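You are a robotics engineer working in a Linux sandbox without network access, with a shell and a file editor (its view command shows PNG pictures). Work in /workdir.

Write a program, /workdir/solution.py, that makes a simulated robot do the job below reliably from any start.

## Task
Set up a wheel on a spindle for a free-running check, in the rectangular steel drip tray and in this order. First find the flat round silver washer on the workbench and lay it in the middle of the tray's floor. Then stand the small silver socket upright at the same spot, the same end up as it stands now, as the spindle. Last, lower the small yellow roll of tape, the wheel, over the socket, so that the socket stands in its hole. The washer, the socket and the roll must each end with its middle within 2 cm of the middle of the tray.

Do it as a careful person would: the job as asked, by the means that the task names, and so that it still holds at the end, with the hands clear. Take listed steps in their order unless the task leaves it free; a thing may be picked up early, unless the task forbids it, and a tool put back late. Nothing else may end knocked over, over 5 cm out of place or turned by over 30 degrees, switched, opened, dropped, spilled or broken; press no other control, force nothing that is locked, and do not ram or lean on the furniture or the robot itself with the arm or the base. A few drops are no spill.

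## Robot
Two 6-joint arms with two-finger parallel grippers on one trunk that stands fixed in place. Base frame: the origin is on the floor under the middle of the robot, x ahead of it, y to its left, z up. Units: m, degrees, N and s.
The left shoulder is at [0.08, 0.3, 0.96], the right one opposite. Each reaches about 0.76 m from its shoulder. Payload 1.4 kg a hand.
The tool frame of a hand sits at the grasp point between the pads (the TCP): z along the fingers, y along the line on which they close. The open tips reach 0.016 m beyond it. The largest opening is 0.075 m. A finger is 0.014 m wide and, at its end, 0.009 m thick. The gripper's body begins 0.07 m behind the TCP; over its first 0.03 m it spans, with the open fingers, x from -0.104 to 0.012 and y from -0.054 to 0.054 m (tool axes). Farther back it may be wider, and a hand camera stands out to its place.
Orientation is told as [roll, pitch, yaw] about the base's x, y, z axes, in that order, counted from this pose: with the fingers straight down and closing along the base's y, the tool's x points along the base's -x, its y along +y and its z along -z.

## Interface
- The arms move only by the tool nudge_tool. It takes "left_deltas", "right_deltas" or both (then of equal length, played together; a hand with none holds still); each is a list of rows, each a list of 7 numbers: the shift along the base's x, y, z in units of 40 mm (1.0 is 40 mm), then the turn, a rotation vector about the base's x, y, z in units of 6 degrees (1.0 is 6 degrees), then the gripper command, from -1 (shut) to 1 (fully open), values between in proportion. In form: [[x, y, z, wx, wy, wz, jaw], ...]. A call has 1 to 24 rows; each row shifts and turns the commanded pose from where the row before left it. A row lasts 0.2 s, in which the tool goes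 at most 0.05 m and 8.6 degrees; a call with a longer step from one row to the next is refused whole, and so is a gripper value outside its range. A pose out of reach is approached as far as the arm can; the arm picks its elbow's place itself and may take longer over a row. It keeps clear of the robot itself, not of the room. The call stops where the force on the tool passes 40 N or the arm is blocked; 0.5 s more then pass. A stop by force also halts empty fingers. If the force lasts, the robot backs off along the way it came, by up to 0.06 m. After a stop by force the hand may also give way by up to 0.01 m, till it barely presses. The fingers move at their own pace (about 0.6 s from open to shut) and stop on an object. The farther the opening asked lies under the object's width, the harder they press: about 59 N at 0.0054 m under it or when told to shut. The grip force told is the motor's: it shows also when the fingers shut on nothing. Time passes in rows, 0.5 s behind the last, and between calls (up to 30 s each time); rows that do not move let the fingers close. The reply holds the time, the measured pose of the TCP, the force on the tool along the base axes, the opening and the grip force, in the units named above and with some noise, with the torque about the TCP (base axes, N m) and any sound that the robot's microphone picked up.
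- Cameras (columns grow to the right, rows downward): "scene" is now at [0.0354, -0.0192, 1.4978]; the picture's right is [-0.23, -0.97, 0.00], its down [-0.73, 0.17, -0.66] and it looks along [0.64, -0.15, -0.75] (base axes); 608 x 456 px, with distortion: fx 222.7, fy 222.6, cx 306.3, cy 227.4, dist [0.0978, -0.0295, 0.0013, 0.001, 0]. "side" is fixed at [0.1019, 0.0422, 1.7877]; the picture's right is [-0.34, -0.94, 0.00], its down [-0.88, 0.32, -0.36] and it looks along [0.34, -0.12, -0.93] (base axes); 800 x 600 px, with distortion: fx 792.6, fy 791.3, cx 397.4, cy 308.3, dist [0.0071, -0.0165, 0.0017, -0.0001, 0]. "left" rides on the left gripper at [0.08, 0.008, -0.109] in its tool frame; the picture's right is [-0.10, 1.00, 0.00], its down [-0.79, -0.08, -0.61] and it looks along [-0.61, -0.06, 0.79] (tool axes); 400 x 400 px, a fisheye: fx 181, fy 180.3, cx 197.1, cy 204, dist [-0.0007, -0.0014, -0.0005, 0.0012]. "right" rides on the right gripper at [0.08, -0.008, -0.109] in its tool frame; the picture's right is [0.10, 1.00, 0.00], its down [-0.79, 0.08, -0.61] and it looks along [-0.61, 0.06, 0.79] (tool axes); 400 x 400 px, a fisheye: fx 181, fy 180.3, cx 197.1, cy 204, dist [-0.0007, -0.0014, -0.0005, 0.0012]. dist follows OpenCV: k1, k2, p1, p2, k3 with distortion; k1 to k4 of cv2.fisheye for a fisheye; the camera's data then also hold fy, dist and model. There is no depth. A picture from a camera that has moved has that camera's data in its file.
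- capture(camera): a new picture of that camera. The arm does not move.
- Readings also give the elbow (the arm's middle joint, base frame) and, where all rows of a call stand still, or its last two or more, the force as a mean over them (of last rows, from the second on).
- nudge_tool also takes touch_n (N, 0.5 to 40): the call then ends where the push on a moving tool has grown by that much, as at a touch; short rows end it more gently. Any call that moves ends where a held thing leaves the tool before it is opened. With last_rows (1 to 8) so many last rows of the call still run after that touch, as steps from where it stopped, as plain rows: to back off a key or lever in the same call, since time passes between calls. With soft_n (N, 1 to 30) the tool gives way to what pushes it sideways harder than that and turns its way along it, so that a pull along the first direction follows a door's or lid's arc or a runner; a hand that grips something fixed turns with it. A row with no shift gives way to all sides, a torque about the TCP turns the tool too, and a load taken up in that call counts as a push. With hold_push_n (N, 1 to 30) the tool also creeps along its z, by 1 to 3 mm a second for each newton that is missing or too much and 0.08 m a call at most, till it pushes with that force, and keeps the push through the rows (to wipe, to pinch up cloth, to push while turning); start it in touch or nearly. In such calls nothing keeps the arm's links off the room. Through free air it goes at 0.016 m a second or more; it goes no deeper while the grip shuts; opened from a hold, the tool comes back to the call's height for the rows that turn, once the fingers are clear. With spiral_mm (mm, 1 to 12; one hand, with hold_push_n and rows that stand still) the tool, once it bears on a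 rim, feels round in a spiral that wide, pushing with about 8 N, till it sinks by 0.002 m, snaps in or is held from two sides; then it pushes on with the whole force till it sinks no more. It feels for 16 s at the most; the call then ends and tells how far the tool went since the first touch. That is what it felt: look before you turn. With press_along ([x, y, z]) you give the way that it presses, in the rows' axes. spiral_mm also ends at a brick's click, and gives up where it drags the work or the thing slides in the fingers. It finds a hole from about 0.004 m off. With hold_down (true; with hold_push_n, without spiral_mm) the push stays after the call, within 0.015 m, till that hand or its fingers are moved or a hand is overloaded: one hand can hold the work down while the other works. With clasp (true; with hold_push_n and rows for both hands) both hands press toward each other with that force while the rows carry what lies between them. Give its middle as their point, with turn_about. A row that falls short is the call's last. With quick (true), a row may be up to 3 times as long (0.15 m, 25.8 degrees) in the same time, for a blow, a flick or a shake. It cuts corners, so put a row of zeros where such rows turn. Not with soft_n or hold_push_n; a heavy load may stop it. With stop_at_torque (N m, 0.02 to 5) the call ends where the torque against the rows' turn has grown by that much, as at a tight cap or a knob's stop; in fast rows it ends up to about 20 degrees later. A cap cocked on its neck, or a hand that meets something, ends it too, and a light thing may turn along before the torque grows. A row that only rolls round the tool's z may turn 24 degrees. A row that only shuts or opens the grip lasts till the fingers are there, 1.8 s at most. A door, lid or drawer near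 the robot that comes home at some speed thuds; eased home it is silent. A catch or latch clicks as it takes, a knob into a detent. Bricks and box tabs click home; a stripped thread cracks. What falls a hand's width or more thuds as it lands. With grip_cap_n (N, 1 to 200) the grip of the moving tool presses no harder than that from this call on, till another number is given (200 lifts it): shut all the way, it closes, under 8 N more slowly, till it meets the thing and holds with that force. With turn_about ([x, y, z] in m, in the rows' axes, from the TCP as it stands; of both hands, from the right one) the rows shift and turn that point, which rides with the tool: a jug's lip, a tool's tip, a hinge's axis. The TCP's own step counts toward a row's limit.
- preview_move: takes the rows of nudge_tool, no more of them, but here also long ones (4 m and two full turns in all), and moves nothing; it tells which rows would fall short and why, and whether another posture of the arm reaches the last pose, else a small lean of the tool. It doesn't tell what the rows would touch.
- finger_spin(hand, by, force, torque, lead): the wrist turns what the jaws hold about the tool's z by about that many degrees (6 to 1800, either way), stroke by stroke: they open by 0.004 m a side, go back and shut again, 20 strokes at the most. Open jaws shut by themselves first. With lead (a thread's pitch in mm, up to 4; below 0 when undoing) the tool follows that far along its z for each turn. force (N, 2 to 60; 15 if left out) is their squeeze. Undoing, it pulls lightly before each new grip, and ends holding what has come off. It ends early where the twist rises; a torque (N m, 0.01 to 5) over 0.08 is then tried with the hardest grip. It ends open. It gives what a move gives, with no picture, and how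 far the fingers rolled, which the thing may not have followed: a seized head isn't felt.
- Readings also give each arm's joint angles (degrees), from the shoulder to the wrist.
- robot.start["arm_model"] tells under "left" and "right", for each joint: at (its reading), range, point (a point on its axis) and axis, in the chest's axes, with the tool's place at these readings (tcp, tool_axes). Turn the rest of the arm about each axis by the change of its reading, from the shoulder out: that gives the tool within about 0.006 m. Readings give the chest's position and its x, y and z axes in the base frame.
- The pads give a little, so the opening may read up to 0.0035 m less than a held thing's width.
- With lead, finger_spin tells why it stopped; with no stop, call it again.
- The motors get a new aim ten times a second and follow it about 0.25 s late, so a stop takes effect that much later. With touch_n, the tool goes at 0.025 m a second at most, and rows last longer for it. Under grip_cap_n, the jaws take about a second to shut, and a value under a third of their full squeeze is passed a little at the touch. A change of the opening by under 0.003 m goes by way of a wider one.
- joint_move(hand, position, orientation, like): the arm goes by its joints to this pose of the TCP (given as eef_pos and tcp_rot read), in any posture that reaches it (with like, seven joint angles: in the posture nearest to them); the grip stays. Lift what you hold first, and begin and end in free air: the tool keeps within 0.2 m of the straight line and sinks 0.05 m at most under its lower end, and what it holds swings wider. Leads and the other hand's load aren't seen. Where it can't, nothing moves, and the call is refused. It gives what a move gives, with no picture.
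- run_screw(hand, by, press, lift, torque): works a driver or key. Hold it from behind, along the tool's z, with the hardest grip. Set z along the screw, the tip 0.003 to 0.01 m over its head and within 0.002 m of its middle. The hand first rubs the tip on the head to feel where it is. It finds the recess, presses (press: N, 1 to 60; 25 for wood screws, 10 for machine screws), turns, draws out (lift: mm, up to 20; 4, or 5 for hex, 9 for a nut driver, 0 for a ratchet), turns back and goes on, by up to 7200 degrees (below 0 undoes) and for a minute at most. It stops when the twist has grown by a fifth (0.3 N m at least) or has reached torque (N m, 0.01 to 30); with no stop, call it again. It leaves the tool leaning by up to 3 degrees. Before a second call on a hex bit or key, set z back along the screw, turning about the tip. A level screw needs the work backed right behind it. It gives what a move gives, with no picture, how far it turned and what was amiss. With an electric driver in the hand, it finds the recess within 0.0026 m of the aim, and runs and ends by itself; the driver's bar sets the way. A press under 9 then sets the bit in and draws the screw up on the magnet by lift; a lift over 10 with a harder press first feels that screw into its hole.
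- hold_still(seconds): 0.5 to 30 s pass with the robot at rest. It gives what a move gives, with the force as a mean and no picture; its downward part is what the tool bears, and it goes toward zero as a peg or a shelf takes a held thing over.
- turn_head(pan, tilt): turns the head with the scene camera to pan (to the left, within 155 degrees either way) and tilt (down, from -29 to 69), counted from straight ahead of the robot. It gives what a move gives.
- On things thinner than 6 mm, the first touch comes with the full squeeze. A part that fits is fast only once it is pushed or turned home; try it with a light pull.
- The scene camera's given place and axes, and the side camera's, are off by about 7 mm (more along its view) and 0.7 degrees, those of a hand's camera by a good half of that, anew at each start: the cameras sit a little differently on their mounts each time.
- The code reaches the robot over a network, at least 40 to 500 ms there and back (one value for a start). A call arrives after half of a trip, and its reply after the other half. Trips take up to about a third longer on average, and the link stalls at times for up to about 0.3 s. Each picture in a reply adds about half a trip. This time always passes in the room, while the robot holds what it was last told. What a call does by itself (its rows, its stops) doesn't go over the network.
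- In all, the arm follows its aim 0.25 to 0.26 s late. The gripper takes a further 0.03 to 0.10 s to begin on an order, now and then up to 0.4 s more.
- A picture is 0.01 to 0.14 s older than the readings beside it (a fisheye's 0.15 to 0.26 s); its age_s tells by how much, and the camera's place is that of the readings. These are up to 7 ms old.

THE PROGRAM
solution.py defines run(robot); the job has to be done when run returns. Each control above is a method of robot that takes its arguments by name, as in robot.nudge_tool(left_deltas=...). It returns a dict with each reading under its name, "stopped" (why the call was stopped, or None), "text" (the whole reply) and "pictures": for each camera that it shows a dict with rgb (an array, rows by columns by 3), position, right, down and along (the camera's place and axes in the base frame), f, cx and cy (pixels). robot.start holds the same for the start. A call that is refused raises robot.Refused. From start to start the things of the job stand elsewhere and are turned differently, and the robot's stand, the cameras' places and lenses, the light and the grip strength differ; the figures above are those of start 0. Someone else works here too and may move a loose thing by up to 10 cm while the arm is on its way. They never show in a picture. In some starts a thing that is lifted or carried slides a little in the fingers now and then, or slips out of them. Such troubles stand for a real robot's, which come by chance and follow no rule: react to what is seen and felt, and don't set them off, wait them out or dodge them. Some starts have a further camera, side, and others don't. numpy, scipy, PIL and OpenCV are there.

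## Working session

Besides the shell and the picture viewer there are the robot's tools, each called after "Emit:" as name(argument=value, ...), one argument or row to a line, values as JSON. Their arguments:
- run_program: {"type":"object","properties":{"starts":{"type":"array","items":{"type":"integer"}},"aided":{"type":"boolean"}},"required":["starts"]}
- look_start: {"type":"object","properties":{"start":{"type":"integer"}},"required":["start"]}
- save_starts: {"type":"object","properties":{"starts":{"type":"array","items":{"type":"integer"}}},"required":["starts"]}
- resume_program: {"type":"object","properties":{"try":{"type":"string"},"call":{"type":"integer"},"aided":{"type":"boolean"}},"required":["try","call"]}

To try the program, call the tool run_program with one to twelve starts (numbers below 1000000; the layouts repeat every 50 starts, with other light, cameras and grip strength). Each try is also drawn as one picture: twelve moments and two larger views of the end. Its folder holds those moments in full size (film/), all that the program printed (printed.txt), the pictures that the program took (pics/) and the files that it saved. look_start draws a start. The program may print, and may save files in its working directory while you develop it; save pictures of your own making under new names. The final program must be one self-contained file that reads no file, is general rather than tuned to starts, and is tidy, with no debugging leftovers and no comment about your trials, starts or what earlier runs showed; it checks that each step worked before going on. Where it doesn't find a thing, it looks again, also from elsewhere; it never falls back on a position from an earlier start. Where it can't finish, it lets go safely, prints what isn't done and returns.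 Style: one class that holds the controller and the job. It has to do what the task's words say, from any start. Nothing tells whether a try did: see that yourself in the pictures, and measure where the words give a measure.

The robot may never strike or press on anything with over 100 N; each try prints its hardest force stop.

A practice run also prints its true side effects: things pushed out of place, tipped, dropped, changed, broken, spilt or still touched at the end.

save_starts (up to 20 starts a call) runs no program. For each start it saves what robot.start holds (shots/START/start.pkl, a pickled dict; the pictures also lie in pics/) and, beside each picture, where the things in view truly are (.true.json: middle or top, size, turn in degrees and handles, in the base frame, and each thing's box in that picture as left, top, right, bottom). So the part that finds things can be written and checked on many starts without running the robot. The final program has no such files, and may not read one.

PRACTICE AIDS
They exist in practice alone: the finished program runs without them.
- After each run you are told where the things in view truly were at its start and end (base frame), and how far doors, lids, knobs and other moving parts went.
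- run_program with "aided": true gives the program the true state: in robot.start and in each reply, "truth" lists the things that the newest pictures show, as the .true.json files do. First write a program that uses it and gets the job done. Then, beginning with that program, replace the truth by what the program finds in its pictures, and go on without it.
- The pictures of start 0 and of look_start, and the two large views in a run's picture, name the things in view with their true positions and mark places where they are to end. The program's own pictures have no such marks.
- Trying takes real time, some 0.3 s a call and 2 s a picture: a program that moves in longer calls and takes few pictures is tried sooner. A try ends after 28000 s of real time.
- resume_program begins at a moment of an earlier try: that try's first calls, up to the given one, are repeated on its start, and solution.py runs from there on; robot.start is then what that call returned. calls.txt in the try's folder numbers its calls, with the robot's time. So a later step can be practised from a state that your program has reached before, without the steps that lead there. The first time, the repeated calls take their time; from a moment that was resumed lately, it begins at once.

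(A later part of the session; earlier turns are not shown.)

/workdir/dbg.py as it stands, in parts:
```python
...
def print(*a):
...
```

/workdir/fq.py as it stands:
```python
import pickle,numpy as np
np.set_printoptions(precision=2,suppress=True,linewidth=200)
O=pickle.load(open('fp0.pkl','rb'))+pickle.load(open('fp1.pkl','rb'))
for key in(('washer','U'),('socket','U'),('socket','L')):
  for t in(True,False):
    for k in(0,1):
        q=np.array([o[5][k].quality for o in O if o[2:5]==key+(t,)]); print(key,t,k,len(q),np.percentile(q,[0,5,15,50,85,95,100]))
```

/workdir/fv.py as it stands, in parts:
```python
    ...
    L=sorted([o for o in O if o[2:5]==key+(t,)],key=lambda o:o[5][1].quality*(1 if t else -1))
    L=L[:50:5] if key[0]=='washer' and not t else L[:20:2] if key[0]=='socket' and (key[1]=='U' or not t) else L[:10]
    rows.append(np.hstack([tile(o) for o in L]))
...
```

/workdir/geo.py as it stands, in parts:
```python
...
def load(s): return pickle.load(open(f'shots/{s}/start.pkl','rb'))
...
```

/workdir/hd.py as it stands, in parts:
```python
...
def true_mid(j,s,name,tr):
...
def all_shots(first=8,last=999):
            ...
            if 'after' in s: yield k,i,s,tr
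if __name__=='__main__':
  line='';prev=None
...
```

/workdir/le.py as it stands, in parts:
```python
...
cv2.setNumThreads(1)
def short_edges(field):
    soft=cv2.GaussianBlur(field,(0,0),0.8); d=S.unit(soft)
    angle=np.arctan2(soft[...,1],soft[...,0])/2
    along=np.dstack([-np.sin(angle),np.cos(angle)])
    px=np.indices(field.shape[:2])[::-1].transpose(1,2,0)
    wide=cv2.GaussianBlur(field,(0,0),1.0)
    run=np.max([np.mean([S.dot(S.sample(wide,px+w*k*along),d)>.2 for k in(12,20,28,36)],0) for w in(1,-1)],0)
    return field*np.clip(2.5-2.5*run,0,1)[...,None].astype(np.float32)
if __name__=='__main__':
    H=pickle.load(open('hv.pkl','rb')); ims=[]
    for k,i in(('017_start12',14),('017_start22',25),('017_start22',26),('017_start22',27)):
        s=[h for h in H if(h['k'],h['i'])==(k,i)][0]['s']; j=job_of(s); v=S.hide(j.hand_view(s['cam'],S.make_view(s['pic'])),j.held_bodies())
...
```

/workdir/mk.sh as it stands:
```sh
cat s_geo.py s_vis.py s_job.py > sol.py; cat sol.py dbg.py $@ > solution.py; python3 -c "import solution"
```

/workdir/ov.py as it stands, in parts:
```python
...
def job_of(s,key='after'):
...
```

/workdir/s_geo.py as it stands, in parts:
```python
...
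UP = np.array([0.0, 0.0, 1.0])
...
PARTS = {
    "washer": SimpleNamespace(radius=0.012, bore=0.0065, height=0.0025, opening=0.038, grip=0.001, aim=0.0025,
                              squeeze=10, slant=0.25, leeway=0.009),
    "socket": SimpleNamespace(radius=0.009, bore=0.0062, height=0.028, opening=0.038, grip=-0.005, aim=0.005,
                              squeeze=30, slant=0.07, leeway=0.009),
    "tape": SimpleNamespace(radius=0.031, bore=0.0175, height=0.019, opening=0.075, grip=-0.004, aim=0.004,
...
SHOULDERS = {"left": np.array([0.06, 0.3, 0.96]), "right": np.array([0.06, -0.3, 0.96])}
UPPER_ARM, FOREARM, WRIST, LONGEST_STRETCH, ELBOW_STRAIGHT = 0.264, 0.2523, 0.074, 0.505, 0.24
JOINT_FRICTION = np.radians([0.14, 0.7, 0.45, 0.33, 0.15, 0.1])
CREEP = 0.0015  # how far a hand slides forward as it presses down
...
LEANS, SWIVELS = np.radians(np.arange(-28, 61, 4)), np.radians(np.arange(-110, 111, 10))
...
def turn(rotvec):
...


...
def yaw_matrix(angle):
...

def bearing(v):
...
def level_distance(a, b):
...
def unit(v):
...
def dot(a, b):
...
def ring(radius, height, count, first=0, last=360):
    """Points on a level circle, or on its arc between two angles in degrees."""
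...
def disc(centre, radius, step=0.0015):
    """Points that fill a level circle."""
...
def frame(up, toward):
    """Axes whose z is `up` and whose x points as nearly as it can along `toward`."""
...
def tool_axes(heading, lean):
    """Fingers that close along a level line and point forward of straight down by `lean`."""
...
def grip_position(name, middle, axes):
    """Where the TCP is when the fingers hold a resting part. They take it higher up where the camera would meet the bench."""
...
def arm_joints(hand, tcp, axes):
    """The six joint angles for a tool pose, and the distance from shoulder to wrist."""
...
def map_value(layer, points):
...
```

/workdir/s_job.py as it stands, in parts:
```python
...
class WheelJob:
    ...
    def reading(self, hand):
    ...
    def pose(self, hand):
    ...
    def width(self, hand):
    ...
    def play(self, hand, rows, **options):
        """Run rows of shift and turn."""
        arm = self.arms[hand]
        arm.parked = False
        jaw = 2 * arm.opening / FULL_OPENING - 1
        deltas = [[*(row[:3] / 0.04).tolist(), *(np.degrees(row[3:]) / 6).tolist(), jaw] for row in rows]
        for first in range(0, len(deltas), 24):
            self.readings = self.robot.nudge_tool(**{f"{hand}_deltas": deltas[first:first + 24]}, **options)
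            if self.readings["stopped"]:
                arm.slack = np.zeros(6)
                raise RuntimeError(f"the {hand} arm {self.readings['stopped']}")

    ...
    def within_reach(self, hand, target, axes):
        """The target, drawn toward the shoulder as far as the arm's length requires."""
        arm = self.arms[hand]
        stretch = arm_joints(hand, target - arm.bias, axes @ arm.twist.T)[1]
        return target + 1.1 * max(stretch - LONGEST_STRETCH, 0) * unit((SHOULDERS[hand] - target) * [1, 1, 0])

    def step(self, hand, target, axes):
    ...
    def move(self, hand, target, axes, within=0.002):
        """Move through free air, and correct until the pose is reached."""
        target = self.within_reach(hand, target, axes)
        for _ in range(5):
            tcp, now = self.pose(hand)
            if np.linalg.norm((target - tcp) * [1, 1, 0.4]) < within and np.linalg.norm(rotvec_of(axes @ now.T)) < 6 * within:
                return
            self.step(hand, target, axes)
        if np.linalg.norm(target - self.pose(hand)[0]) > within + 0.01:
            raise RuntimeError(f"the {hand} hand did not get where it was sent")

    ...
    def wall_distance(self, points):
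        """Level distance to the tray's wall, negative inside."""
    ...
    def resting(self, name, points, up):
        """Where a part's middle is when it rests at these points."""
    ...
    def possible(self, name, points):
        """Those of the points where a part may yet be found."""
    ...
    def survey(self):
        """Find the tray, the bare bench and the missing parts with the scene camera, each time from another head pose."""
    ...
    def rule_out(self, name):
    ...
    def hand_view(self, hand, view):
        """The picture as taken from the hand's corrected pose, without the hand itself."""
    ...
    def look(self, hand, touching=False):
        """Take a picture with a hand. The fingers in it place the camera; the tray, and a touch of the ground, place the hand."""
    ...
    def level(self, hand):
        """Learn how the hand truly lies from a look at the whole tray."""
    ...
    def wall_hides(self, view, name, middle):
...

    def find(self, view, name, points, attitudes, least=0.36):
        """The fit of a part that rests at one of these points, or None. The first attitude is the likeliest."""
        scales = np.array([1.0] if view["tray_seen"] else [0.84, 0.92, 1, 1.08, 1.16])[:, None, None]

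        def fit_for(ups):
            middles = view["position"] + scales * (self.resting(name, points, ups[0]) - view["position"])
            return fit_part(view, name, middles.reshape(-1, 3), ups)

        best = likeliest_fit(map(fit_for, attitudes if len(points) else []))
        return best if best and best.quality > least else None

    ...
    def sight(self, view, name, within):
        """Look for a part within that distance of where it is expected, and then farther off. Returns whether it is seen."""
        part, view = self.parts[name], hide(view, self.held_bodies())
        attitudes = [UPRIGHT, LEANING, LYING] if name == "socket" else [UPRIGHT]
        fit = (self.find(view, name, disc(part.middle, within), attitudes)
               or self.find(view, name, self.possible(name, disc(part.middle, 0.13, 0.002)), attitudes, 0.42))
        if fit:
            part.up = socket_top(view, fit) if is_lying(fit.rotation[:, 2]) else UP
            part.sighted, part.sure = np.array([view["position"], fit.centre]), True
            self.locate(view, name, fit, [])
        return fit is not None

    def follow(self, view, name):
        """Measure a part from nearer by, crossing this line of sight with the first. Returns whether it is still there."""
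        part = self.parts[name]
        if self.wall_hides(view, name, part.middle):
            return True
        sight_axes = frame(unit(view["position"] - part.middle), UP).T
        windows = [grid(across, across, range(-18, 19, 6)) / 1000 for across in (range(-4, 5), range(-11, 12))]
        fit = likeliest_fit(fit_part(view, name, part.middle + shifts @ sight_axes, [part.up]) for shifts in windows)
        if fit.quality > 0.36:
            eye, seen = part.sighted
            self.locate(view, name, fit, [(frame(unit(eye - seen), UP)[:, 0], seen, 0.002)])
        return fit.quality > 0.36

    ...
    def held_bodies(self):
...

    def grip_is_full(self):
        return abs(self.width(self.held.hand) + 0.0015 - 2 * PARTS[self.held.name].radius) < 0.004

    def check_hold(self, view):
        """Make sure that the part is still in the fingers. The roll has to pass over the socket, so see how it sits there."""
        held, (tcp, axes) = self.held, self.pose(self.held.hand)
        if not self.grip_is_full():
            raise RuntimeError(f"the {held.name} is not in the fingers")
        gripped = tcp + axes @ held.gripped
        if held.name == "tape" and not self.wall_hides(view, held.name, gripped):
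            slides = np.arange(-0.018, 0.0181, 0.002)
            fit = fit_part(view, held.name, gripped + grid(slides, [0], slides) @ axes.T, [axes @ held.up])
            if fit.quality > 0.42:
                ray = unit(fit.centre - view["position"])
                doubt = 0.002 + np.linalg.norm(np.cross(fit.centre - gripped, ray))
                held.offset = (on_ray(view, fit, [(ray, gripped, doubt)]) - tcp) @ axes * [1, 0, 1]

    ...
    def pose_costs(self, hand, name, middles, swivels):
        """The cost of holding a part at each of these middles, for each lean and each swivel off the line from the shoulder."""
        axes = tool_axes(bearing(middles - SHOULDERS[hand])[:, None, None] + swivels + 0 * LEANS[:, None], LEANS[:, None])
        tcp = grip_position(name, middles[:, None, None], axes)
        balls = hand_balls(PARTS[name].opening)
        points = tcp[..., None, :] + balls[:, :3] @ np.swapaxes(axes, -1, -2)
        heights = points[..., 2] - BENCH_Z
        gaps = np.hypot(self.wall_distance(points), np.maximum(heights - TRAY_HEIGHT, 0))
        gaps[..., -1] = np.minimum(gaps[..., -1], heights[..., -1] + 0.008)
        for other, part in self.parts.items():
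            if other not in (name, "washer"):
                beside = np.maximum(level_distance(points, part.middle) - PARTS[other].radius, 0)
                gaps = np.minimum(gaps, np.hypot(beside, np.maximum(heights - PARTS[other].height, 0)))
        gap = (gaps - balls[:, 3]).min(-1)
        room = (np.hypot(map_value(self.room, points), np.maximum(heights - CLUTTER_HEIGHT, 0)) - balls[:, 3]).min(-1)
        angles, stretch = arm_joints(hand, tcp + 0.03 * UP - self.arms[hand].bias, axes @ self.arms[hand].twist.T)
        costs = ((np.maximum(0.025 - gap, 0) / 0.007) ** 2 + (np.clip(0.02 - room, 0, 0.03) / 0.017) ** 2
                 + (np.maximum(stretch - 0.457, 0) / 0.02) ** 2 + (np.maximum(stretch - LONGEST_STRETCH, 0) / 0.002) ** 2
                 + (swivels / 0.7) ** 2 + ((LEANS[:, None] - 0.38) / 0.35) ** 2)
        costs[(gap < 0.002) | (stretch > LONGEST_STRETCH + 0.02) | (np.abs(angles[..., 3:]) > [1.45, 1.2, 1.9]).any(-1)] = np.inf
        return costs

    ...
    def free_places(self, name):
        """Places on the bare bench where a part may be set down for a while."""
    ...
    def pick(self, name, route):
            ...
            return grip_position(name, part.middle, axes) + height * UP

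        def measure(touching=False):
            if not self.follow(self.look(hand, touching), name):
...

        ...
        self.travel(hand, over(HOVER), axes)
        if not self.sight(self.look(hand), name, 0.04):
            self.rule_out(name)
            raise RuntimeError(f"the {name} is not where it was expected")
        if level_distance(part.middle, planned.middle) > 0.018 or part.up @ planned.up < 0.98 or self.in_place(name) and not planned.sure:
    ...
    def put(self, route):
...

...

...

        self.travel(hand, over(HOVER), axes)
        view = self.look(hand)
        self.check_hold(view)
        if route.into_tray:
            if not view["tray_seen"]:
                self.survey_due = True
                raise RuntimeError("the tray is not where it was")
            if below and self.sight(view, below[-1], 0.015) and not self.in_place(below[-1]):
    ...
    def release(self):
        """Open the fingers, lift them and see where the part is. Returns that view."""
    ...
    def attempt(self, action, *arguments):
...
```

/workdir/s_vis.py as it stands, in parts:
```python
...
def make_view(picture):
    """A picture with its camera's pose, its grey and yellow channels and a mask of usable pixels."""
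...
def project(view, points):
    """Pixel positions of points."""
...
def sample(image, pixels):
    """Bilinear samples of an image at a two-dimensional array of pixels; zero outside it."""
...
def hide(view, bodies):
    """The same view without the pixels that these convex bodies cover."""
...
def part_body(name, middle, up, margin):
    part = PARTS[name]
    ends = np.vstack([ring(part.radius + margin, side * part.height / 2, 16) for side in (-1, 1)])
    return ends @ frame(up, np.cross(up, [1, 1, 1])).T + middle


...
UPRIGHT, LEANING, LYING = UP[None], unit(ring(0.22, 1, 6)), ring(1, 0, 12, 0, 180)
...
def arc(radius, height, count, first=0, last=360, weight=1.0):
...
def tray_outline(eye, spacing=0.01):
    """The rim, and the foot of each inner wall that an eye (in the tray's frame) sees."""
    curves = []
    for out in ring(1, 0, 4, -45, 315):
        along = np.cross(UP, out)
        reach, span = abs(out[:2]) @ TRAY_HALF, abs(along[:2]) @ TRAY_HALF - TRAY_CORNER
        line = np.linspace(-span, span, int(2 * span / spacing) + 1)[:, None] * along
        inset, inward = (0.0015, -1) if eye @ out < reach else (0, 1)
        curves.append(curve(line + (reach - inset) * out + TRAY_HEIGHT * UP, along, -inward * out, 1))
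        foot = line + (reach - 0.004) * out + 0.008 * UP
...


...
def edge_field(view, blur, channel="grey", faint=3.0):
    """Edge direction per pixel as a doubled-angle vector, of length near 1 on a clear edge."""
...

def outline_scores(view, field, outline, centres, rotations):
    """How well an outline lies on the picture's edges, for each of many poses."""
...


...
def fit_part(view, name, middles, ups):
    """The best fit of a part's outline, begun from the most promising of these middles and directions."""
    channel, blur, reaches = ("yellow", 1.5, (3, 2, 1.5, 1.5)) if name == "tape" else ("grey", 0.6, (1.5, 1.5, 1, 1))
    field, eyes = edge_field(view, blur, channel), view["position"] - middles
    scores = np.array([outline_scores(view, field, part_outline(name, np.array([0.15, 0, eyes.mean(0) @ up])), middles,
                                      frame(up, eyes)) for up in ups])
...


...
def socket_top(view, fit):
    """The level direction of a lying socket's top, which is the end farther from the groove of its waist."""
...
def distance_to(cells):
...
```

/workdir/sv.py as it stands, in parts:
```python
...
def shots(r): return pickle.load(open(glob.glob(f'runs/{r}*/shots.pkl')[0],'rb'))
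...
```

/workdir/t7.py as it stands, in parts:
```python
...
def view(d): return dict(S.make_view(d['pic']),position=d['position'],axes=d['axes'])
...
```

```bash
cd /workdir && python3 - <<'E'
import pickle
d=pickle.load(open('runs/017_start22/shots.pkl','rb'))
for i in (16,20,30,39): print([t for t in d['shots'][i]['truth'] if t['name']=='socket'])
E
python3 - <<'E'
v=open('/workdir/s_vis.py').read()
def rep(a,b):
    global v
    assert v.count(a)==1,(v.count(a),a)
    v=v.replace(a,b)
rep('''    curves = []
    for end in (-part.height / 2, part.height / 2):
        face_seen = eye[2] / end > 1
        curves.append(arc(part.radius, end, 14, toward - half, toward + half, 0.35 if face_seen else 1.0))
        if face_seen:
            curves += [arc(part.radius, end, 14, toward + half, toward + 360 - half), arc(part.bore, end, 18)]
''','''    face_open = min(abs(unit(eye)[2]) / 0.4, 1)
    curves = []
    for end in (-part.height / 2, part.height / 2):
        face_seen = eye[2] / end > 1
        curves.append(arc(part.radius, end, 14, toward - half, toward + half, 0.35 * face_open if face_seen else 1.0))
        if face_seen:
            curves += [arc(part.radius, end, 14, toward + half, toward + 360 - half), arc(part.bore, end, 18, weight=face_open)]
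''')
rep('''def outline_scores(view''','''def short_edges(field):
    """The same field without the edges that run on for longer than a part is wide."""
    soft = cv2.GaussianBlur(field, (0, 0), 1.0)
    angle = np.arctan2(soft[..., 1], soft[..., 0]) / 2
    along, pixels = np.dstack([-np.sin(angle), np.cos(angle)]), np.dstack(np.indices(angle.shape)[::-1])
    runs = [np.mean([dot(sample(soft, pixels + way * far * along), unit(soft)) > 0.2 for far in (12, 20, 28, 36)], 0) for way in (1, -1)]
    return field * np.clip(2.5 - 2.5 * np.maximum(*runs), 0, 1).astype(np.float32)[..., None]


def outline_scores(view''')
rep('''    channel, blur, reaches = ("yellow", 1.5, (3, 2, 1.5, 1.5)) if name == "tape" else ("grey", 0.6, (1.5, 1.5, 1, 1))
    field, eyes = edge_field(view, blur, channel), view["position"] - middles
''','''    if name == "tape":
        channel, reaches, field = "yellow", (3, 2, 1.5, 1.5), edge_field(view, 1.5, "yellow")
    else:
        channel, reaches, field = "grey", (1.5, 1.5, 1, 1), short_edges(edge_field(view, 0.6))
    eyes = view["position"] - middles
''')
rep('''    ends = np.vstack([ring(part.radius + margin, side * part.height / 2, 16) for side in (-1, 1)])''',
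'''    ends = np.vstack([ring(part.radius + margin, side * (part.height + margin) / 2, 16) for side in (-1, 1)])''')
open('/workdir/s_vis.py','w').write(v)

v=open('/workdir/s_job.py').read()
rep('''        """The target, drawn toward the shoulder as far as the arm's length requires."""
        arm = self.arms[hand]
        stretch = arm_joints(hand, target - arm.bias, axes @ arm.twist.T)[1]
        return target + 1.1 * max(stretch - LONGEST_STRETCH, 0) * unit((SHOULDERS[hand] - target) * [1, 1, 0])
''','''        """The pose, drawn toward the shoulder and leant forward as far as the arm's length and the wrist's bend require."""
        arm, outward = self.arms[hand], unit((target - SHOULDERS[hand]) * [1, 1, 0])
        for _ in range(6):
            angles, stretch = arm_joints(hand, target - arm.bias, axes @ arm.twist.T)
            target = target - max(stretch - LONGEST_STRETCH, 0) * outward
            axes = turn(0.5 * max(angles[3] - JOINT_LIMITS[0], 0) * np.cross(outward, UP)) @ axes
        return target, axes
''')
rep('''        arm = self.arms[hand]
        tcp, now = self.reading(hand)
        change = np.r_[self.within_reach(hand, target, axes) - arm.bias - tcp,''','''        arm, (tcp, now) = self.arms[hand], self.reading(hand)
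        target, axes = self.within_reach(hand, target, axes)
        change = np.r_[target - arm.bias - tcp,''')
rep("        target = self.within_reach(hand, target, axes)\n","        target, axes = self.within_reach(hand, target, axes)\n")
rep("> [1.45, 1.2, 1.9])","> JOINT_LIMITS)")
# other parts in the view
rep('''    def find(self, view, name, points, attitudes, least=0.36):''','''    def without_others(self, view, name, depth=0.0):
        """The view without what is held, and without the parts that stand before this one or up to `depth` behind it."""
        middle, eye = self.parts[name].middle, view["position"]
        others = [part_body(other, part.middle, part.up, 0.003) for other, part in self.parts.items()
                  if level_distance(part.middle, middle) > 0.02 and level_distance(part.middle, eye) < level_distance(middle, eye) + depth]
        return hide(view, others + self.held_bodies())

    def find(self, view, name, points, attitudes, least=0.36):''')
rep('''        part, view = self.parts[name], hide(view, self.held_bodies())
        attitudes = [UPRIGHT, LEANING, LYING] if name == "socket" else [UPRIGHT]
        fit = (self.find(view, name, disc(part.middle, within), attitudes)
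               or self.find(view, name, self.possible(name, disc(part.middle, 0.13, 0.002)), attitudes, 0.42))
''','''        part, attitudes = self.parts[name], [UPRIGHT, LEANING, LYING] if name == "socket" else [UPRIGHT]
        near, far = disc(part.middle, within), self.possible(name, disc(part.middle, 0.13, 0.002))
        fit = (self.find(self.without_others(view, name), name, near, attitudes, 0.36)
               or self.find(self.without_others(view, name, 0.15), name, far, attitudes, 0.42))
''')
rep('''        part = self.parts[name]
        if self.wall_hides(view, name, part.middle):
            return True
''','''        part, view = self.parts[name], self.without_others(view, name)
        if self.wall_hides(view, name, part.middle):
            return True
''')
rep('''        if not self.sight(self.look(hand), name, 0.04):
            self.rule_out(name)
''','''        view = self.look(hand)
        if name != "tape" and "tape" in self.parts and level_distance(self.parts["tape"].middle, part.middle) < 0.12:
            self.sight(view, "tape", 0.04)
        if not self.sight(view, name, 0.04):
            self.rule_out(name)
''')
# holding
rep('''    def grip_is_full(self):
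        return abs(self.width(self.held.hand) + 0.0015 - 2 * PARTS[self.held.name].radius) < 0.004
''','''    def holding(self):
        return self.width(self.held.hand) > self.arms[self.held.hand].opening + 0.003
''')
rep('''        if not self.grip_is_full():
            self.failed_grips.append(axes)
''','''        if abs(self.width(hand) + 0.001 - 2 * PARTS[name].radius) > 0.003:
            self.failed_grips.append(axes)
            self.release()
''')
v=v.replace("self.grip_is_full()","self.holding()")
open('/workdir/s_job.py','w').write(v)
v=open('/workdir/s_geo.py').read()
rep("JOINT_FRICTION =","JOINT_LIMITS = [1.45, 1.2, 1.9]  # of the wrist's three joints\nJOINT_FRICTION =")
open('/workdir/s_geo.py','w').write(v)
E
cd /workdir; grep -h "shut: w" runs/01[3-7]*/log.txt | sed -E 's/.*shut: w ([0-9]+)\.([0-9]).*/\1/' | sort -n | uniq -c | tr '\n' ';'
cat > x_lay.py <<'E'
class Exp(Dbg):
    def run(s):
        s.survey(); h='left'; s.level(h); n='socket'
        for _ in range(4):
            p=s.parts[n]; out=bearing(p.middle-SHOULDERS[h])
            c=s.pose_costs(h,n,p.middle[None],SWIVELS)[0][list(np.degrees(LEANS).round()).index(48)]
            s.attempt(s.pick,n,SimpleNamespace(hand=h,pick_axes=tool_axes(out+SWIVELS[c.argmin()],np.radians(48))))
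            if s.held: break
        P=s.free_places(n); d=level_distance(P,SHOULDERS[h]); room=map_value(distance_to(~s.bench),P)
        tp=level_distance(P,s.parts['tape'].middle)
        place=P[(np.abs(d-.38)*2-np.minimum(room,.05)-np.minimum(tp,.15)-np.minimum(s.wall_distance(P),.15)).argmin()]
        out=bearing(place-SHOULDERS[h]); way=1 if s.tray.centre[0]*1e4%2<1 else -1
        s.put(SimpleNamespace(hand=h,put_axes=tool_axes(out+way*1.5,np.radians(-24)),place=place,into_tray=False))
        print('laid toward',np.degrees(out+way*1.5)); s.tag=f'top {out+way*1.5:.3f}'
        t=[t for t in s.robot.truth if t['name']=='socket'][0]; tr=s.robot.last['drip tray']
        a=np.radians(tr['yaw']); b=bearing(s.tray.rotation[:,0]); d=(b-a+np.pi/2)%np.pi-np.pi/2
        m=yaw_matrix(d)@(np.array(t['centre'])-[*tr.get('top',tr.get('centre'))[:2],.85])+s.tray.centre
        s.parts[n]=SimpleNamespace(middle=m,up=yaw_matrix(out+way*1.5)[:,0],sure=True,sighted=None)
        for sw in way*np.array([1.75,1.5,1.2,0.6,0,-0.6,-1.2,-1.5,-1.75]):
            for lean,ht in ((-16,.05),(12,.05),(24,.05),(36,.08)) if abs(sw)>1 else ((24,.08),):
                A=tool_axes(out+sw,np.radians(lean))
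                s.attempt(s.step,h,grip_position(n,m,A)+ht*UP,A); s.look(h)
Dbg=Exp
E
sh mk.sh x_lay.py
```

```text
[{'name': 'socket', 'centre': [0.508, 0.155, 0.864], 'size': [0.019, 0.018, 0.028], 'yaw': -37.0, 'tilt': 0, 'foot_top_z': [0.85, 0.878]}]
[{'name': 'socket', 'centre': [0.546, 0.204, 0.858], 'size': [0.019, 0.018, 0.028], 'yaw': -116.0, 'tilt': 90, 'foot_top_z': [0.845, 0.871]}]
[{'name': 'socket', 'centre': [0.493, 0.188, 0.858], 'size': [0.019, 0.018, 0.028], 'yaw': -168.0, 'tilt': 90, 'foot_top_z': [0.845, 0.872]}]
[{'name': 'socket', 'centre': [0.507, 0.109, 0.859], 'size': [0.019, 0.018, 0.028], 'yaw': 59.0, 'tilt': 90, 'foot_top_z': [0.848, 0.87]}]
      1 12;      1 13;      2 14;      1 15;     14 16;     15 17;     14 18;      1 20;     39 22;      1 23;     19 59;     22 60;      3 61;
```

Emit:
run_program(
  starts=[0,3,10,14,16,20],
  aided=true,
)

```text
start 0: the program ran to its end; ended at 123 s after 94 calls; force stops 0; side effects: socket tipped; picture: runs/018_start0/film.png
truly, at the start (base frame, m): washer middle [0.5, -0.319, 0.851], turned 8.0 degrees; drip tray top [0.472, -0.105, 0.854], turned 83.0 degrees; socket middle [0.573, 0.161, 0.864], turned 10.0 degrees; insulating tape middle [0.457, 0.182, 0.859], turned -55.0 degrees; drip tray middle [0.472, -0.105, 0.875], turned 83.0 degrees; sponge middle [0.69, 0.37, 0.866]; filter bowl middle [0.69, 0.225, 0.91], turned -90.0 degrees; metal sleeve middle [0.69, -0.185, 0.905], turned -78.0 degrees; scouring pad middle [0.695, -0.405, 0.855]; filter bowl middle [0.8, 0.24, 0.91], turned -90.0 degrees; steel parts dish middle [0.75, 0.51, 0.871], turned -90.0 degrees; metal sleeve middle [0.75, -0.275, 0.905], turned -88.0 degrees
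truly, at the end (base frame, m): washer middle [0.5, -0.319, 0.851], turned 8.0 degrees; drip tray top [0.472, -0.105, 0.854], turned 83.0 degrees; socket middle [0.428, 0.424, 0.858], turned 25.0 degrees; insulating tape middle [0.457, 0.182, 0.859], turned -55.0 degrees; sponge middle [0.69, 0.37, 0.866]; nut middle [0.742, 0.49, 0.868], turned -50.0 degrees; filter bowl middle [0.69, 0.225, 0.91], turned -90.0 degrees; nut middle [0.742, 0.528, 0.868], turned -90.0 degrees; steel parts dish middle [0.75, 0.51, 0.871], turned -90.0 degrees; nut middle [0.762, 0.509, 0.868], turned -70.0 degrees; filter bowl middle [0.8, 0.24, 0.91], turned -90.0 degrees; microfibre cloth middle [0.732, 0.728, 0.853]
truly, parts that move: tare key slides from 0 (shut) to 2 (open) mm: -0 at the start, -0 to -0 on the way, -0 at the end
laid toward -67.50872044670157

start 3: the program ran to its end; ended at 145 s after 104 calls; force stops 0; side effects: socket tipped; picture: runs/018_start3/film.png
truly, at the start (base frame, m): washer middle [0.577, -0.336, 0.851], turned 159.0 degrees; drip tray top [0.523, -0.051, 0.854], turned 84.0 degrees; socket middle [0.503, 0.172, 0.864], turned 143.0 degrees; insulating tape middle [0.443, 0.251, 0.859], turned -90.0 degrees; filter bowl middle [0.74, 0.325, 0.91], turned -90.0 degrees; drip tray middle [0.523, -0.051, 0.875], turned 84.0 degrees; sponge middle [0.74, 0.47, 0.866]; dust cap middle [0.77, -0.58, 0.858], turned -90.0 degrees; filter housing middle [0.805, 0.115, 0.995], turned -86.0 degrees
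truly, at the end (base frame, m): washer middle [0.577, -0.336, 0.851], turned 159.0 degrees; drip tray top [0.523, -0.051, 0.854], turned 84.0 degrees; socket middle [0.47, 0.389, 0.858], turned -170.0 degrees; insulating tape middle [0.443, 0.251, 0.859], turned -90.0 degrees; filter bowl middle [0.74, 0.325, 0.91], turned -90.0 degrees; sponge middle [0.74, 0.47, 0.866]; filter bowl middle [0.85, 0.34, 0.91], turned -90.0 degrees; nut middle [0.792, 0.59, 0.868], turned -50.0 degrees; steel parts dish middle [0.8, 0.61, 0.871], turned -90.0 degrees; nut middle [0.792, 0.628, 0.868], turned -90.0 degrees; nut middle [0.812, 0.609, 0.868], turned -70.0 degrees; filter housing middle [0.805, 0.115, 0.995], turned -86.0 degrees
truly, parts that move: tare key slides from 0 (shut) to 2 (open) mm: -0 at the start, -0 to -0 on the way, -0 at the end
laid toward 98.03842634663548

start 10: the program ran to its end; ended at 125 s after 92 calls; force stops 0; side effects: socket tipped; picture: runs/018_start10/film.png
truly, at the start (base frame, m): washer middle [0.533, -0.33, 0.851], turned -69.0 degrees; drip tray top [0.473, -0.013, 0.854], turned -68.0 degrees; socket middle [0.449, 0.269, 0.864], turned 103.0 degrees; insulating tape middle [0.527, 0.246, 0.859], turned 119.0 degrees; filter bowl middle [0.69, 0.325, 0.91], turned -90.0 degrees; drip tray middle [0.473, -0.013, 0.875], turned -68.0 degrees; sponge middle [0.69, 0.47, 0.866]; dust cap middle [0.72, -0.58, 0.858], turned -90.0 degrees; filter bowl middle [0.8, 0.34, 0.91], turned -90.0 degrees; filter housing middle [0.755, 0.115, 0.995], turned -86.0 degrees; scouring pad middle [0.695, -0.305, 0.855]; nut middle [0.742, 0.59, 0.868], turned -50.0 degrees
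truly, at the end (base frame, m): washer middle [0.533, -0.33, 0.851], turned -69.0 degrees; drip tray top [0.473, -0.013, 0.854], turned -68.0 degrees; socket middle [0.414, 0.418, 0.858], turned 20.0 degrees; insulating tape middle [0.527, 0.246, 0.859], turned 119.0 degrees; filter bowl middle [0.69, 0.325, 0.91], turned -90.0 degrees; sponge middle [0.69, 0.47, 0.866]; nut middle [0.742, 0.59, 0.868], turned -50.0 degrees; filter bowl middle [0.8, 0.34, 0.91], turned -90.0 degrees; steel parts dish middle [0.75, 0.61, 0.871], turned -90.0 degrees; nut middle [0.742, 0.628, 0.868], turned -90.0 degrees; nut middle [0.762, 0.609, 0.868], turned -70.0 degrees; drip tray middle [0.473, -0.013, 0.875], turned -68.0 degrees; filter housing middle [0.755, 0.115, 0.995], turned -86.0 degrees
laid toward -67.50872044670157

start 14: the program ran to its end; ended at 136 s after 97 calls; force stops 0; side effects: socket tipped; picture: runs/018_start14/film.png
truly, at the start (base frame, m): washer middle [0.496, -0.346, 0.851], turned 112.0 degrees; drip tray top [0.424, -0.105, 0.854], turned 92.0 degrees; socket middle [0.546, 0.228, 0.864], turned 106.0 degrees; insulating tape middle [0.466, 0.191, 0.859], turned 124.0 degrees; filter bowl middle [0.64, 0.325, 0.91], turned -90.0 degrees; sponge middle [0.64, 0.47, 0.866]; dust cap middle [0.67, -0.58, 0.858], turned -90.0 degrees; filter bowl middle [0.75, 0.34, 0.91], turned -90.0 degrees; filter housing middle [0.705, 0.115, 0.995], turned -86.0 degrees; scouring pad middle [0.645, -0.305, 0.855]; drip tray middle [0.424, -0.105, 0.875], turned 92.0 degrees; nut middle [0.692, 0.59, 0.868], turned -50.0 degrees; steel parts dish middle [0.7, 0.61, 0.871], turned -90.0 degrees; nut middle [0.692, 0.628,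 0.868], turned -90.0 degrees; nut middle [0.712, 0.609, 0.868], turned -70.0 degrees
truly, at the end (base frame, m): washer middle [0.496, -0.346, 0.851], turned 112.0 degrees; drip tray top [0.424, -0.105, 0.854], turned 92.0 degrees; socket middle [0.425, 0.406, 0.858], turned 21.0 degrees; insulating tape middle [0.466, 0.191, 0.859], turned 124.0 degrees; filter bowl middle [0.64, 0.325, 0.91], turned -90.0 degrees; sponge middle [0.64, 0.47, 0.866]; filter bowl middle [0.75, 0.34, 0.91], turned -90.0 degrees; nut middle [0.692, 0.59, 0.868], turned -50.0 degrees; steel parts dish middle [0.7, 0.61, 0.871], turned -90.0 degrees; nut middle [0.692, 0.628, 0.868], turned -90.0 degrees; nut middle [0.712, 0.609, 0.868], turned -70.0 degrees; filter housing middle [0.705, 0.115, 0.995], turned -86.0 degrees; dust cap middle [0.67, -0.58, 0.858], turned -90.0 degrees
truly, parts that move: tare key slides from 0 (shut) to 2 (open) mm: -0 at the start, -0 to -0 on the way, -0 at the end
laid toward -67.50872044670157

start 16: the program ran to its end; ended at 167 s after 90 calls; force stops 0; side effects: socket tipped; picture: runs/018_start16/film.png
truly, at the start (base frame, m): washer middle [0.464, -0.249, 0.851], turned -107.0 degrees; drip tray top [0.481, -0.019, 0.854], turned 78.0 degrees; socket middle [0.532, 0.318, 0.864], turned 14.0 degrees; insulating tape middle [0.443, 0.231, 0.859], turned -31.0 degrees; drip tray middle [0.481, -0.019, 0.875], turned 78.0 degrees; filter bowl middle [0.69, 0.375, 0.91], turned -90.0 degrees; scouring pad middle [0.695, -0.255, 0.855]; sponge middle [0.69, 0.52, 0.866]; filter housing middle [0.755, 0.165, 0.995], turned -86.0 degrees; dust cap middle [0.72, -0.53, 0.858], turned -90.0 degrees; metal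 sleeve middle [0.75, -0.125, 0.905], turned -88.0 degrees; metal sleeve middle [0.69, -0.035, 0.905], turned -78.0 degrees; filter bowl middle [0.8, 0.39, 0.91], turned -90.0 degrees
truly, at the end (base frame, m): washer middle [0.464, -0.249, 0.851], turned -107.0 degrees; drip tray top [0.481, -0.019, 0.854], turned 78.0 degrees; socket middle [0.427, 0.421, 0.858], turned -164.0 degrees; insulating tape middle [0.443, 0.231, 0.859], turned -31.0 degrees; filter bowl middle [0.69, 0.375, 0.91], turned -90.0 degrees; sponge middle [0.69, 0.52, 0.866]; filter bowl middle [0.8, 0.39, 0.91], turned -90.0 degrees; nut middle [0.742, 0.64, 0.868], turned -50.0 degrees; steel parts dish middle [0.75, 0.66, 0.871], turned -90.0 degrees; nut middle [0.742, 0.678, 0.868], turned -90.0 degrees; nut middle [0.762, 0.659, 0.868], turned -70.0 degrees; filter housing middle [0.755, 0.165, 0.995], turned -86.0 degrees
truly, parts that move: tare key slides from 0 (shut) to 2 (open) mm: -0 at the start, -0 to -0 on the way, -0 at the end
laid toward 104.3786180925454

start 20: the program ran to its end; ended at 125 s after 94 calls; force stops 0; side effects: socket tipped; picture: runs/018_start20/film.png
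truly, at the start (base frame, m): washer middle [0.418, -0.4, 0.851], turned 40.0 degrees; drip tray top [0.49, -0.129, 0.854], turned -83.0 degrees; socket middle [0.503, 0.18, 0.864], turned -132.0 degrees; insulating tape middle [0.431, 0.252, 0.859], turned 88.0 degrees; filter bowl middle [0.69, 0.275, 0.91], turned -90.0 degrees; sponge middle [0.69, 0.42, 0.866]; dust cap middle [0.72, -0.63, 0.858], turned -90.0 degrees; scouring pad middle [0.695, -0.355, 0.855]; drip tray middle [0.49, -0.129, 0.875], turned -83.0 degrees
truly, at the end (base frame, m): washer middle [0.418, -0.4, 0.851], turned 40.0 degrees; drip tray top [0.49, -0.129, 0.854], turned -83.0 degrees; socket middle [0.418, 0.435, 0.858], turned -158.0 degrees; insulating tape middle [0.431, 0.252, 0.859], turned 88.0 degrees; sponge middle [0.69, 0.42, 0.866]; filter bowl middle [0.69, 0.275, 0.91], turned -90.0 degrees; nut middle [0.742, 0.54, 0.868], turned -50.0 degrees; nut middle [0.742, 0.578, 0.868], turned -90.0 degrees; steel parts dish middle [0.75, 0.56, 0.871], turned -90.0 degrees; filter bowl middle [0.8, 0.29, 0.91], turned -90.0 degrees
laid toward -67.50872044670157
```

```bash
cd /workdir && cat > ly.py <<'E'
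from hd import *
def lying_shots(first=13):
    out=[]
    for k,i,s,tr in all_shots(first):
        t=[t for t in s['truth'] or [] if t['name']=='socket']
        if not t or not 80<t[0].get('tilt',0)<100 or t[0]['centre'][2]>.868: continue
        j=job_of(s)
        if j.held: continue
        m,_=true_mid(j,s,'socket',tr); v=j.hand_view(s['cam'],S.make_view(s['pic']))
        if S.level_distance(m,j.pose(s['cam'])[0])>.12: continue
        out.append(dict(k=k,i=i,s=s,m=m,top=S.yaw_matrix(np.radians(t[0]['yaw']-90))[:,0]))
    return out
if __name__=='__main__':
    L=lying_shots(); pickle.dump(L,open('ly.pkl','wb')); print(len(L)); rows=[]
    for k in sorted({l['k'] for l in L if l['k'][:3]=='018'}):
        A=[l for l in L if l['k']==k][-27:]; r=[]
        for a in (4,5,6,7,13,19,20,21,22):
            l=A[a]; s=l['s']; v=job_of(s).hand_view(s['cam'],S.make_view(s['pic'])); c=S.project(v,l['m']); h=30
            im=cv2.resize(cv2.getRectSubPix(s['pic']['rgb'],(2*h,2*h),tuple(map(float,c))),None,fx=3,fy=3,interpolation=cv2.INTER_CUBIC)[::-1,::-1].copy()
            cv2.putText(im,f"{k[9:]}#{l['i']} {S.unit(v['position']-l['m'])@l['top']:.2f}",(2,12),0,.45,(255,0,0),1); r.append(im)
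        rows.append(np.hstack(r))
    cv2.imwrite('v/a.png',np.vstack(rows)[...,::-1])
E
python3 ly.py
```

```text
208
```

View /workdir/v/a.png

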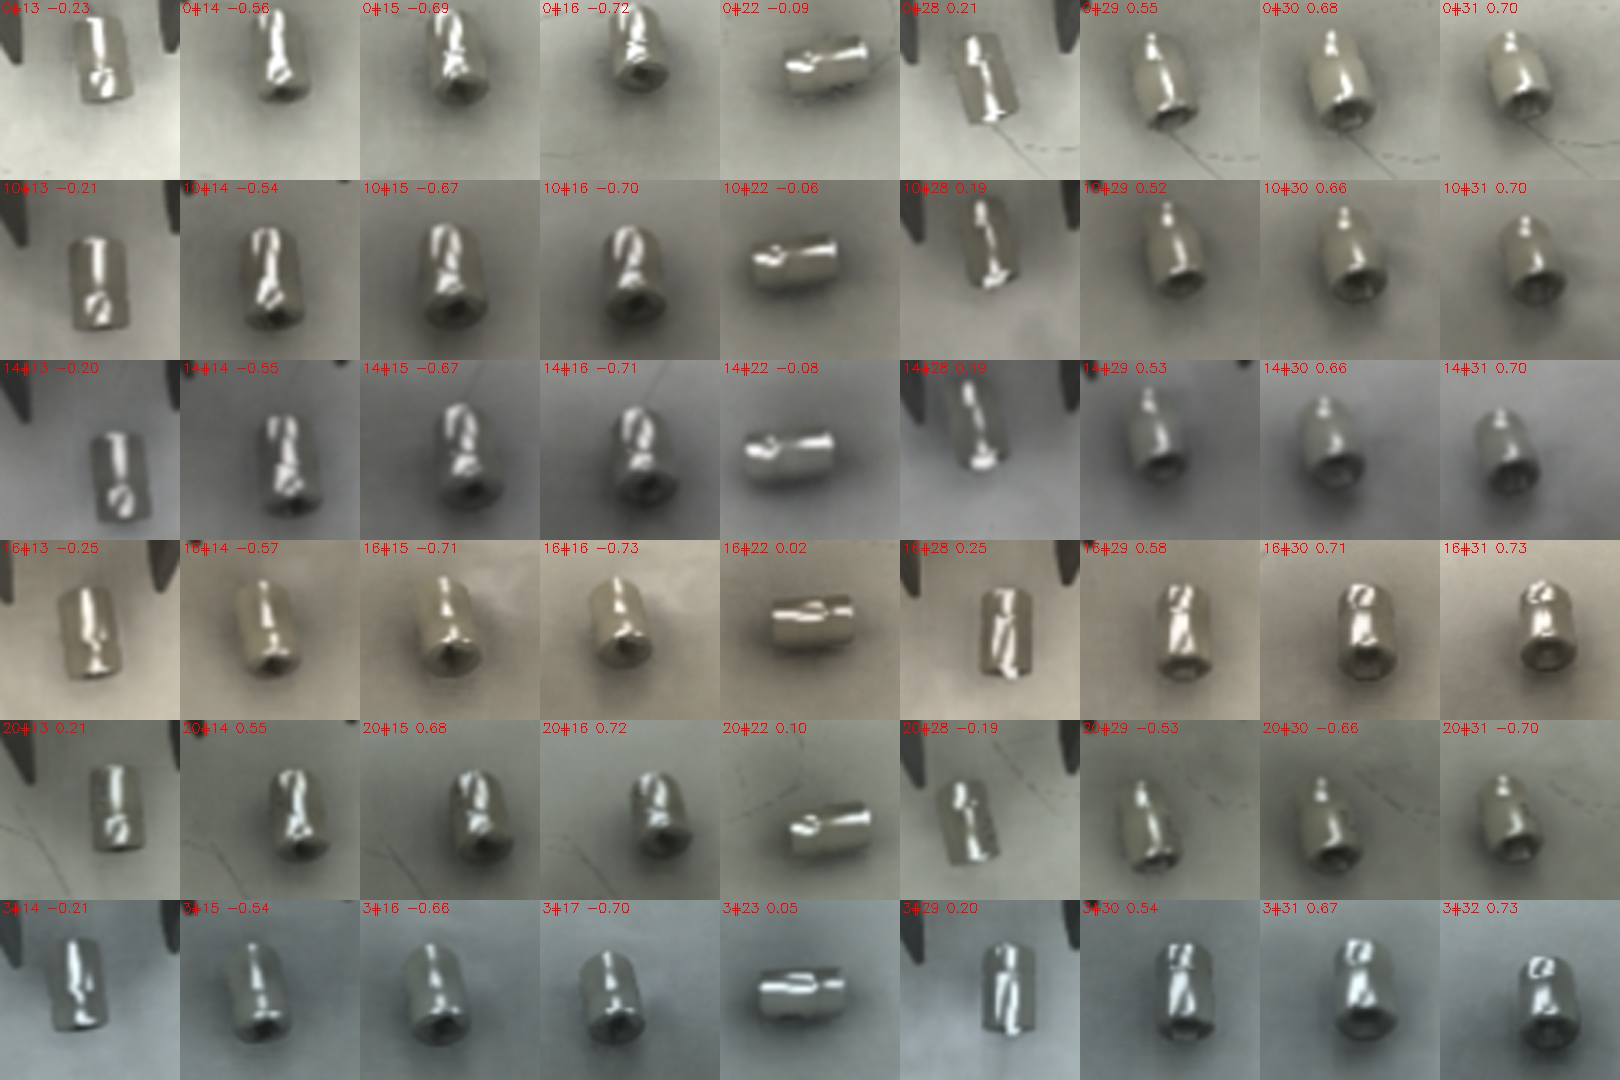

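```bash
cd /workdir && cat > lf.py <<'E'
from hd import *
cv2.setNumThreads(1)
L=pickle.load(open('ly.pkl','rb'))
laid={'018_start0':-67,'018_start10':-67,'018_start14':-67,'018_start20':-67,'018_start3':98,'018_start16':104}
out=[]
for l in L:
    k,i=l['k'],l['i']
    if k in laid: ref=laid[k]
    elif k=='017_start22': ref=154 if i<25 else -78 if 25<=i<39 else None
    else: ref=None
    if ref is not None and l['top']@S.yaw_matrix(np.radians(ref))[:,0]<0: l['top']=-l['top']
    l['known']=ref is not None
    s=l['s']; j=job_of(s); v=j.hand_view(s['cam'],S.make_view(s['pic']))
    c=S.project(v,l['m'])
    if S.sample(v['usable'],c[None,None])[0,0]<1 or j.wall_hides(v,'socket',l['m']): continue
    P=S.disc(l['m'],.026); l['fits']={a:S.fit_part(v,'socket',j.resting('socket',P,ups[0]),ups) for a,ups in(('U',S.UPRIGHT),('T',S.LEANING),('L',S.LYING))}
    out.append(l)
pickle.dump(out,open('lf.pkl','wb'))
E
time python3 lf.py; cat > lg2.py <<'E'
from hd import *
np.set_printoptions(precision=2)
L=pickle.load(open('lf.pkl','rb')); R=[]
for l in L:
    s=l['s']; v=job_of(s).hand_view(s['cam'],S.make_view(s['pic'])); f=l['fits']['L']; a=f.rotation[:,2]
    e=np.degrees((S.bearing(a)-S.bearing(l['top'])+np.pi/2)%np.pi-np.pi/2); face=S.unit(v['position']-l['m'])@l['top']
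    R.append((abs(face),abs(e),f.quality,max(l['fits']['U'].quality,l['fits']['T'].quality),(S.socket_top(v,f)@l['top']>0) if l['known'] else np.nan))
R=np.array(R)
for a,b in((0,.15),(.15,.4),(.4,.62),(.62,.8),(.8,1)):
    r=R[(R[:,0]>=a)&(R[:,0]<b)]; print(a,len(r),'angle',np.percentile(r[:,1],[50,80,95]),'q',np.percentile(r[:,2],[5,25,50]),'q-qU',np.percentile(r[:,2]-r[:,3],[5,25,50]),'top ok',np.nanmean(r[:,4]).round(2))
E
python3 lg2.py
```

```text
0 13 angle [ 1.64  9.49 40.26] q [0.36 0.45 0.49] q-qU [0.05 0.12 0.17] top ok 0.92
0.15 46 angle [ 1.37  3.08 79.4 ] q [0.37 0.5  0.54] q-qU [0.06 0.12 0.17] top ok 0.93
0.4 52 angle [1.85 4.46 8.9 ] q [0.39 0.44 0.48] q-qU [0.05 0.09 0.12] top ok 0.98
0.62 75 angle [ 1.41  4.8  14.89] q [0.38 0.43 0.48] q-qU [0.03 0.08 0.12] top ok 0.96
0.8 8 angle [1.4  7.08 9.03] q [0.4  0.45 0.47] q-qU [0.09 0.12 0.13] top ok 0.8
real	3m47.023s
user	3m41.545s
sys	0m4.749s
```

```bash
cd /workdir && cat > lg3.py <<'E'
from hd import *
np.set_printoptions(precision=2)
L=[l for l in pickle.load(open('lf.pkl','rb')) if l['known']]; R=[]; prof=[]
for l in L:
    s=l['s']; v=job_of(s).hand_view(s['cam'],S.make_view(s['pic'])); f=l['fits']['L']; a=f.rotation[:,2]
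    eye=S.unit(v['position']-f.centre); a=a*np.sign(a@eye); axes=S.frame(a,eye); y=np.sign(a@l['top'])
    if abs(a@l['top'])<.9: continue
    sh=lambda P:S.sample(np.log(v['grey']+10),S.project(v,np.array(P)@axes.T+f.centre))
    gr=lambda P:S.sample(v['grey'],S.project(v,np.array(P)@axes.T+f.centre))
    rough=[np.abs(np.diff(gr([S.ring(.009,w*z,15,-65,65) for z in np.linspace(-.008,-.002,9)]),axis=0)).mean() for w in(1,-1)]
    rad=sh([S.ring(r,.014,24) for r in np.arange(.0005,.0086,.001)]); p=np.median(rad,1)
    sk=gr([S.ring(.009,y*z,15,-65,65) for z in np.arange(-.014,.0141,.00075)]); d=np.abs(np.diff(sk,axis=0)).mean(1); prof.append(d/d.mean())
    R.append((a@eye,y,(rough[0]-rough[1])/(rough[0]+rough[1]),*(p-p[-2:].mean())))
R=np.array(R); print(np.mean(prof,0))
for y in(1,-1):
    r=R[(R[:,0]>.45)&(R[:,1]==y)]; print(y,len(r),r[:,3:].mean(0),r[:,3:].std(0)); print(' groove',np.percentile(r[:,2]*y,[0,5,25,50]))
r=R[R[:,0]>.45]; h=r[:,3:5].mean(1)-r[:,7:9].mean(1)*2
for y in(1,-1): print(y,np.percentile(h[r[:,1]==y],[0,3,10,50,90,97,100]))
r=R[R[:,0]<=.45]; print(np.percentile(r[:,2]*r[:,1],[0,5,25,50]))
E
python3 lg3.py
```

```text
[2.26 1.9  1.51 1.22 1.09 1.09 1.1  1.06 1.03 0.99 0.94 1.17 1.47 1.55 1.29 0.84 0.65 0.63 0.62 0.62 0.62 0.62 0.61 0.61 0.61 0.6  0.61 0.62 0.63 0.63 0.64 0.66 0.71 0.87 1.19 1.56 2.18]
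1 59 [-0.3  -0.31 -0.32 -0.33 -0.3  -0.23 -0.15 -0.06  0.06] [0.16 0.15 0.15 0.14 0.12 0.08 0.05 0.02 0.02]
 groove [-0.08  0.16  0.23  0.31]
-1 62 [-0.53 -0.51 -0.46 -0.38 -0.29 -0.21 -0.13 -0.04  0.04] [0.18 0.16 0.13 0.1  0.07 0.05 0.03 0.01 0.01]
 groove [-0.1   0.    0.17  0.22]
1 [-0.07 -0.01  0.03  0.2   0.44  0.51  0.9 ]
-1 [-0.39 -0.23 -0.18 -0.03  0.16  0.24  0.4 ]
[0.04 0.19 0.3  0.43]
```

```bash
cd /workdir && cat > fp.py <<'E'
from hd import *
import time
cv2.setNumThreads(1)
w=int(sys.argv[1]); out=[]; t0=time.time()
H=pickle.load(open('hv.pkl','rb')); B=pickle.load(open('bn.pkl','rb'))
ly=lambda h:(h['T']['socket'][1] or 0)>60
H=[h for h in H if ly(h) or (h['k'],h['i'])==('017_start12',14)]+[H[i] for i in np.random.default_rng(0).permutation(len(H)) if not ly(H[i])]
for h in H[w::2]:
    if time.time()-t0>500: break
    s=h['s']; j=job_of(s); j.bench=B[h['k']]; j.ruled_out={n:[] for n in S.PARTS}; j.lost={}
    v=S.hide(j.hand_view(s['cam'],S.make_view(s['pic'])),j.held_bodies()); tcp=j.pose(s['cam'])[0]
    if s['doubt']>.002 or tcp[2]<.925: continue
    v0=S.hide(v,[S.part_body(x,m,S.UP,.012 if x!='tape' else .004) for x,(m,t) in h['T'].items() if m is not None])
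    busy=cv2.GaussianBlur(np.linalg.norm(S.short_edges(S.edge_field(v0,.6)),axis=2),(0,0),6)
    for name in('washer','socket'):
        m,tilt=h['T'][name]
        if j.held and j.held.name==name: m=None
        P=j.possible(name,S.disc(tcp*[1,1,0],.13,.002))
        P=P[S.sample(busy,S.project(v,j.resting(name,P,S.UP))[None])[0]>.1]
        covered=m is not None and any(h['T'][x][0] is not None and S.level_distance(h['T'][x][0],m)<.02 for x in S.PARTS if x!=name and x!='washer')
        for an,ups in ([('U',S.UPRIGHT),('L',S.LYING)] if name=='socket' else [('U',S.UPRIGHT)]):
            for true in(False,True):
                if true and not(m is not None and not covered and S.level_distance(m,tcp)<.13 and (tilt>60)==(an=='L') and not j.wall_hides(v,name,m)): continue
                if not true and len(P)==0: continue
                f=S.fit_part(v if true else v0,name,j.resting(name,S.disc(m,.02) if true else P,ups[0]),ups)
                out.append((h['k'],h['i'],name,an,true,[f,f]))
pickle.dump(out,open(f'fp{w}.pkl','wb')); print(len(out))
E
(OMP_NUM_THREADS=1 python3 fp.py 0 & OMP_NUM_THREADS=1 python3 fp.py 1; wait); sed -i 's/for k in(0,1)/for k in(1,)/' fq.py; python3 fq.py; sed -i 's/L\[:50:5\]/L[:20:2]/' fv.py; python3 fv.py
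```

```text
594
613
('washer', 'U') True 1 103 [0.26 0.49 0.59 0.68 0.76 0.8  0.84]
('washer', 'U') False 1 342 [0.14 0.17 0.21 0.26 0.32 0.36 0.46]
('socket', 'U') True 1 62 [0.3  0.39 0.52 0.64 0.69 0.72 0.75]
('socket', 'U') False 1 342 [0.08 0.18 0.21 0.25 0.29 0.34 0.44]
('socket', 'L') True 1 16 [0.39 0.39 0.41 0.5  0.55 0.59 0.62]
('socket', 'L') False 1 342 [0.15 0.21 0.24 0.3  0.39 0.44 0.53]
```

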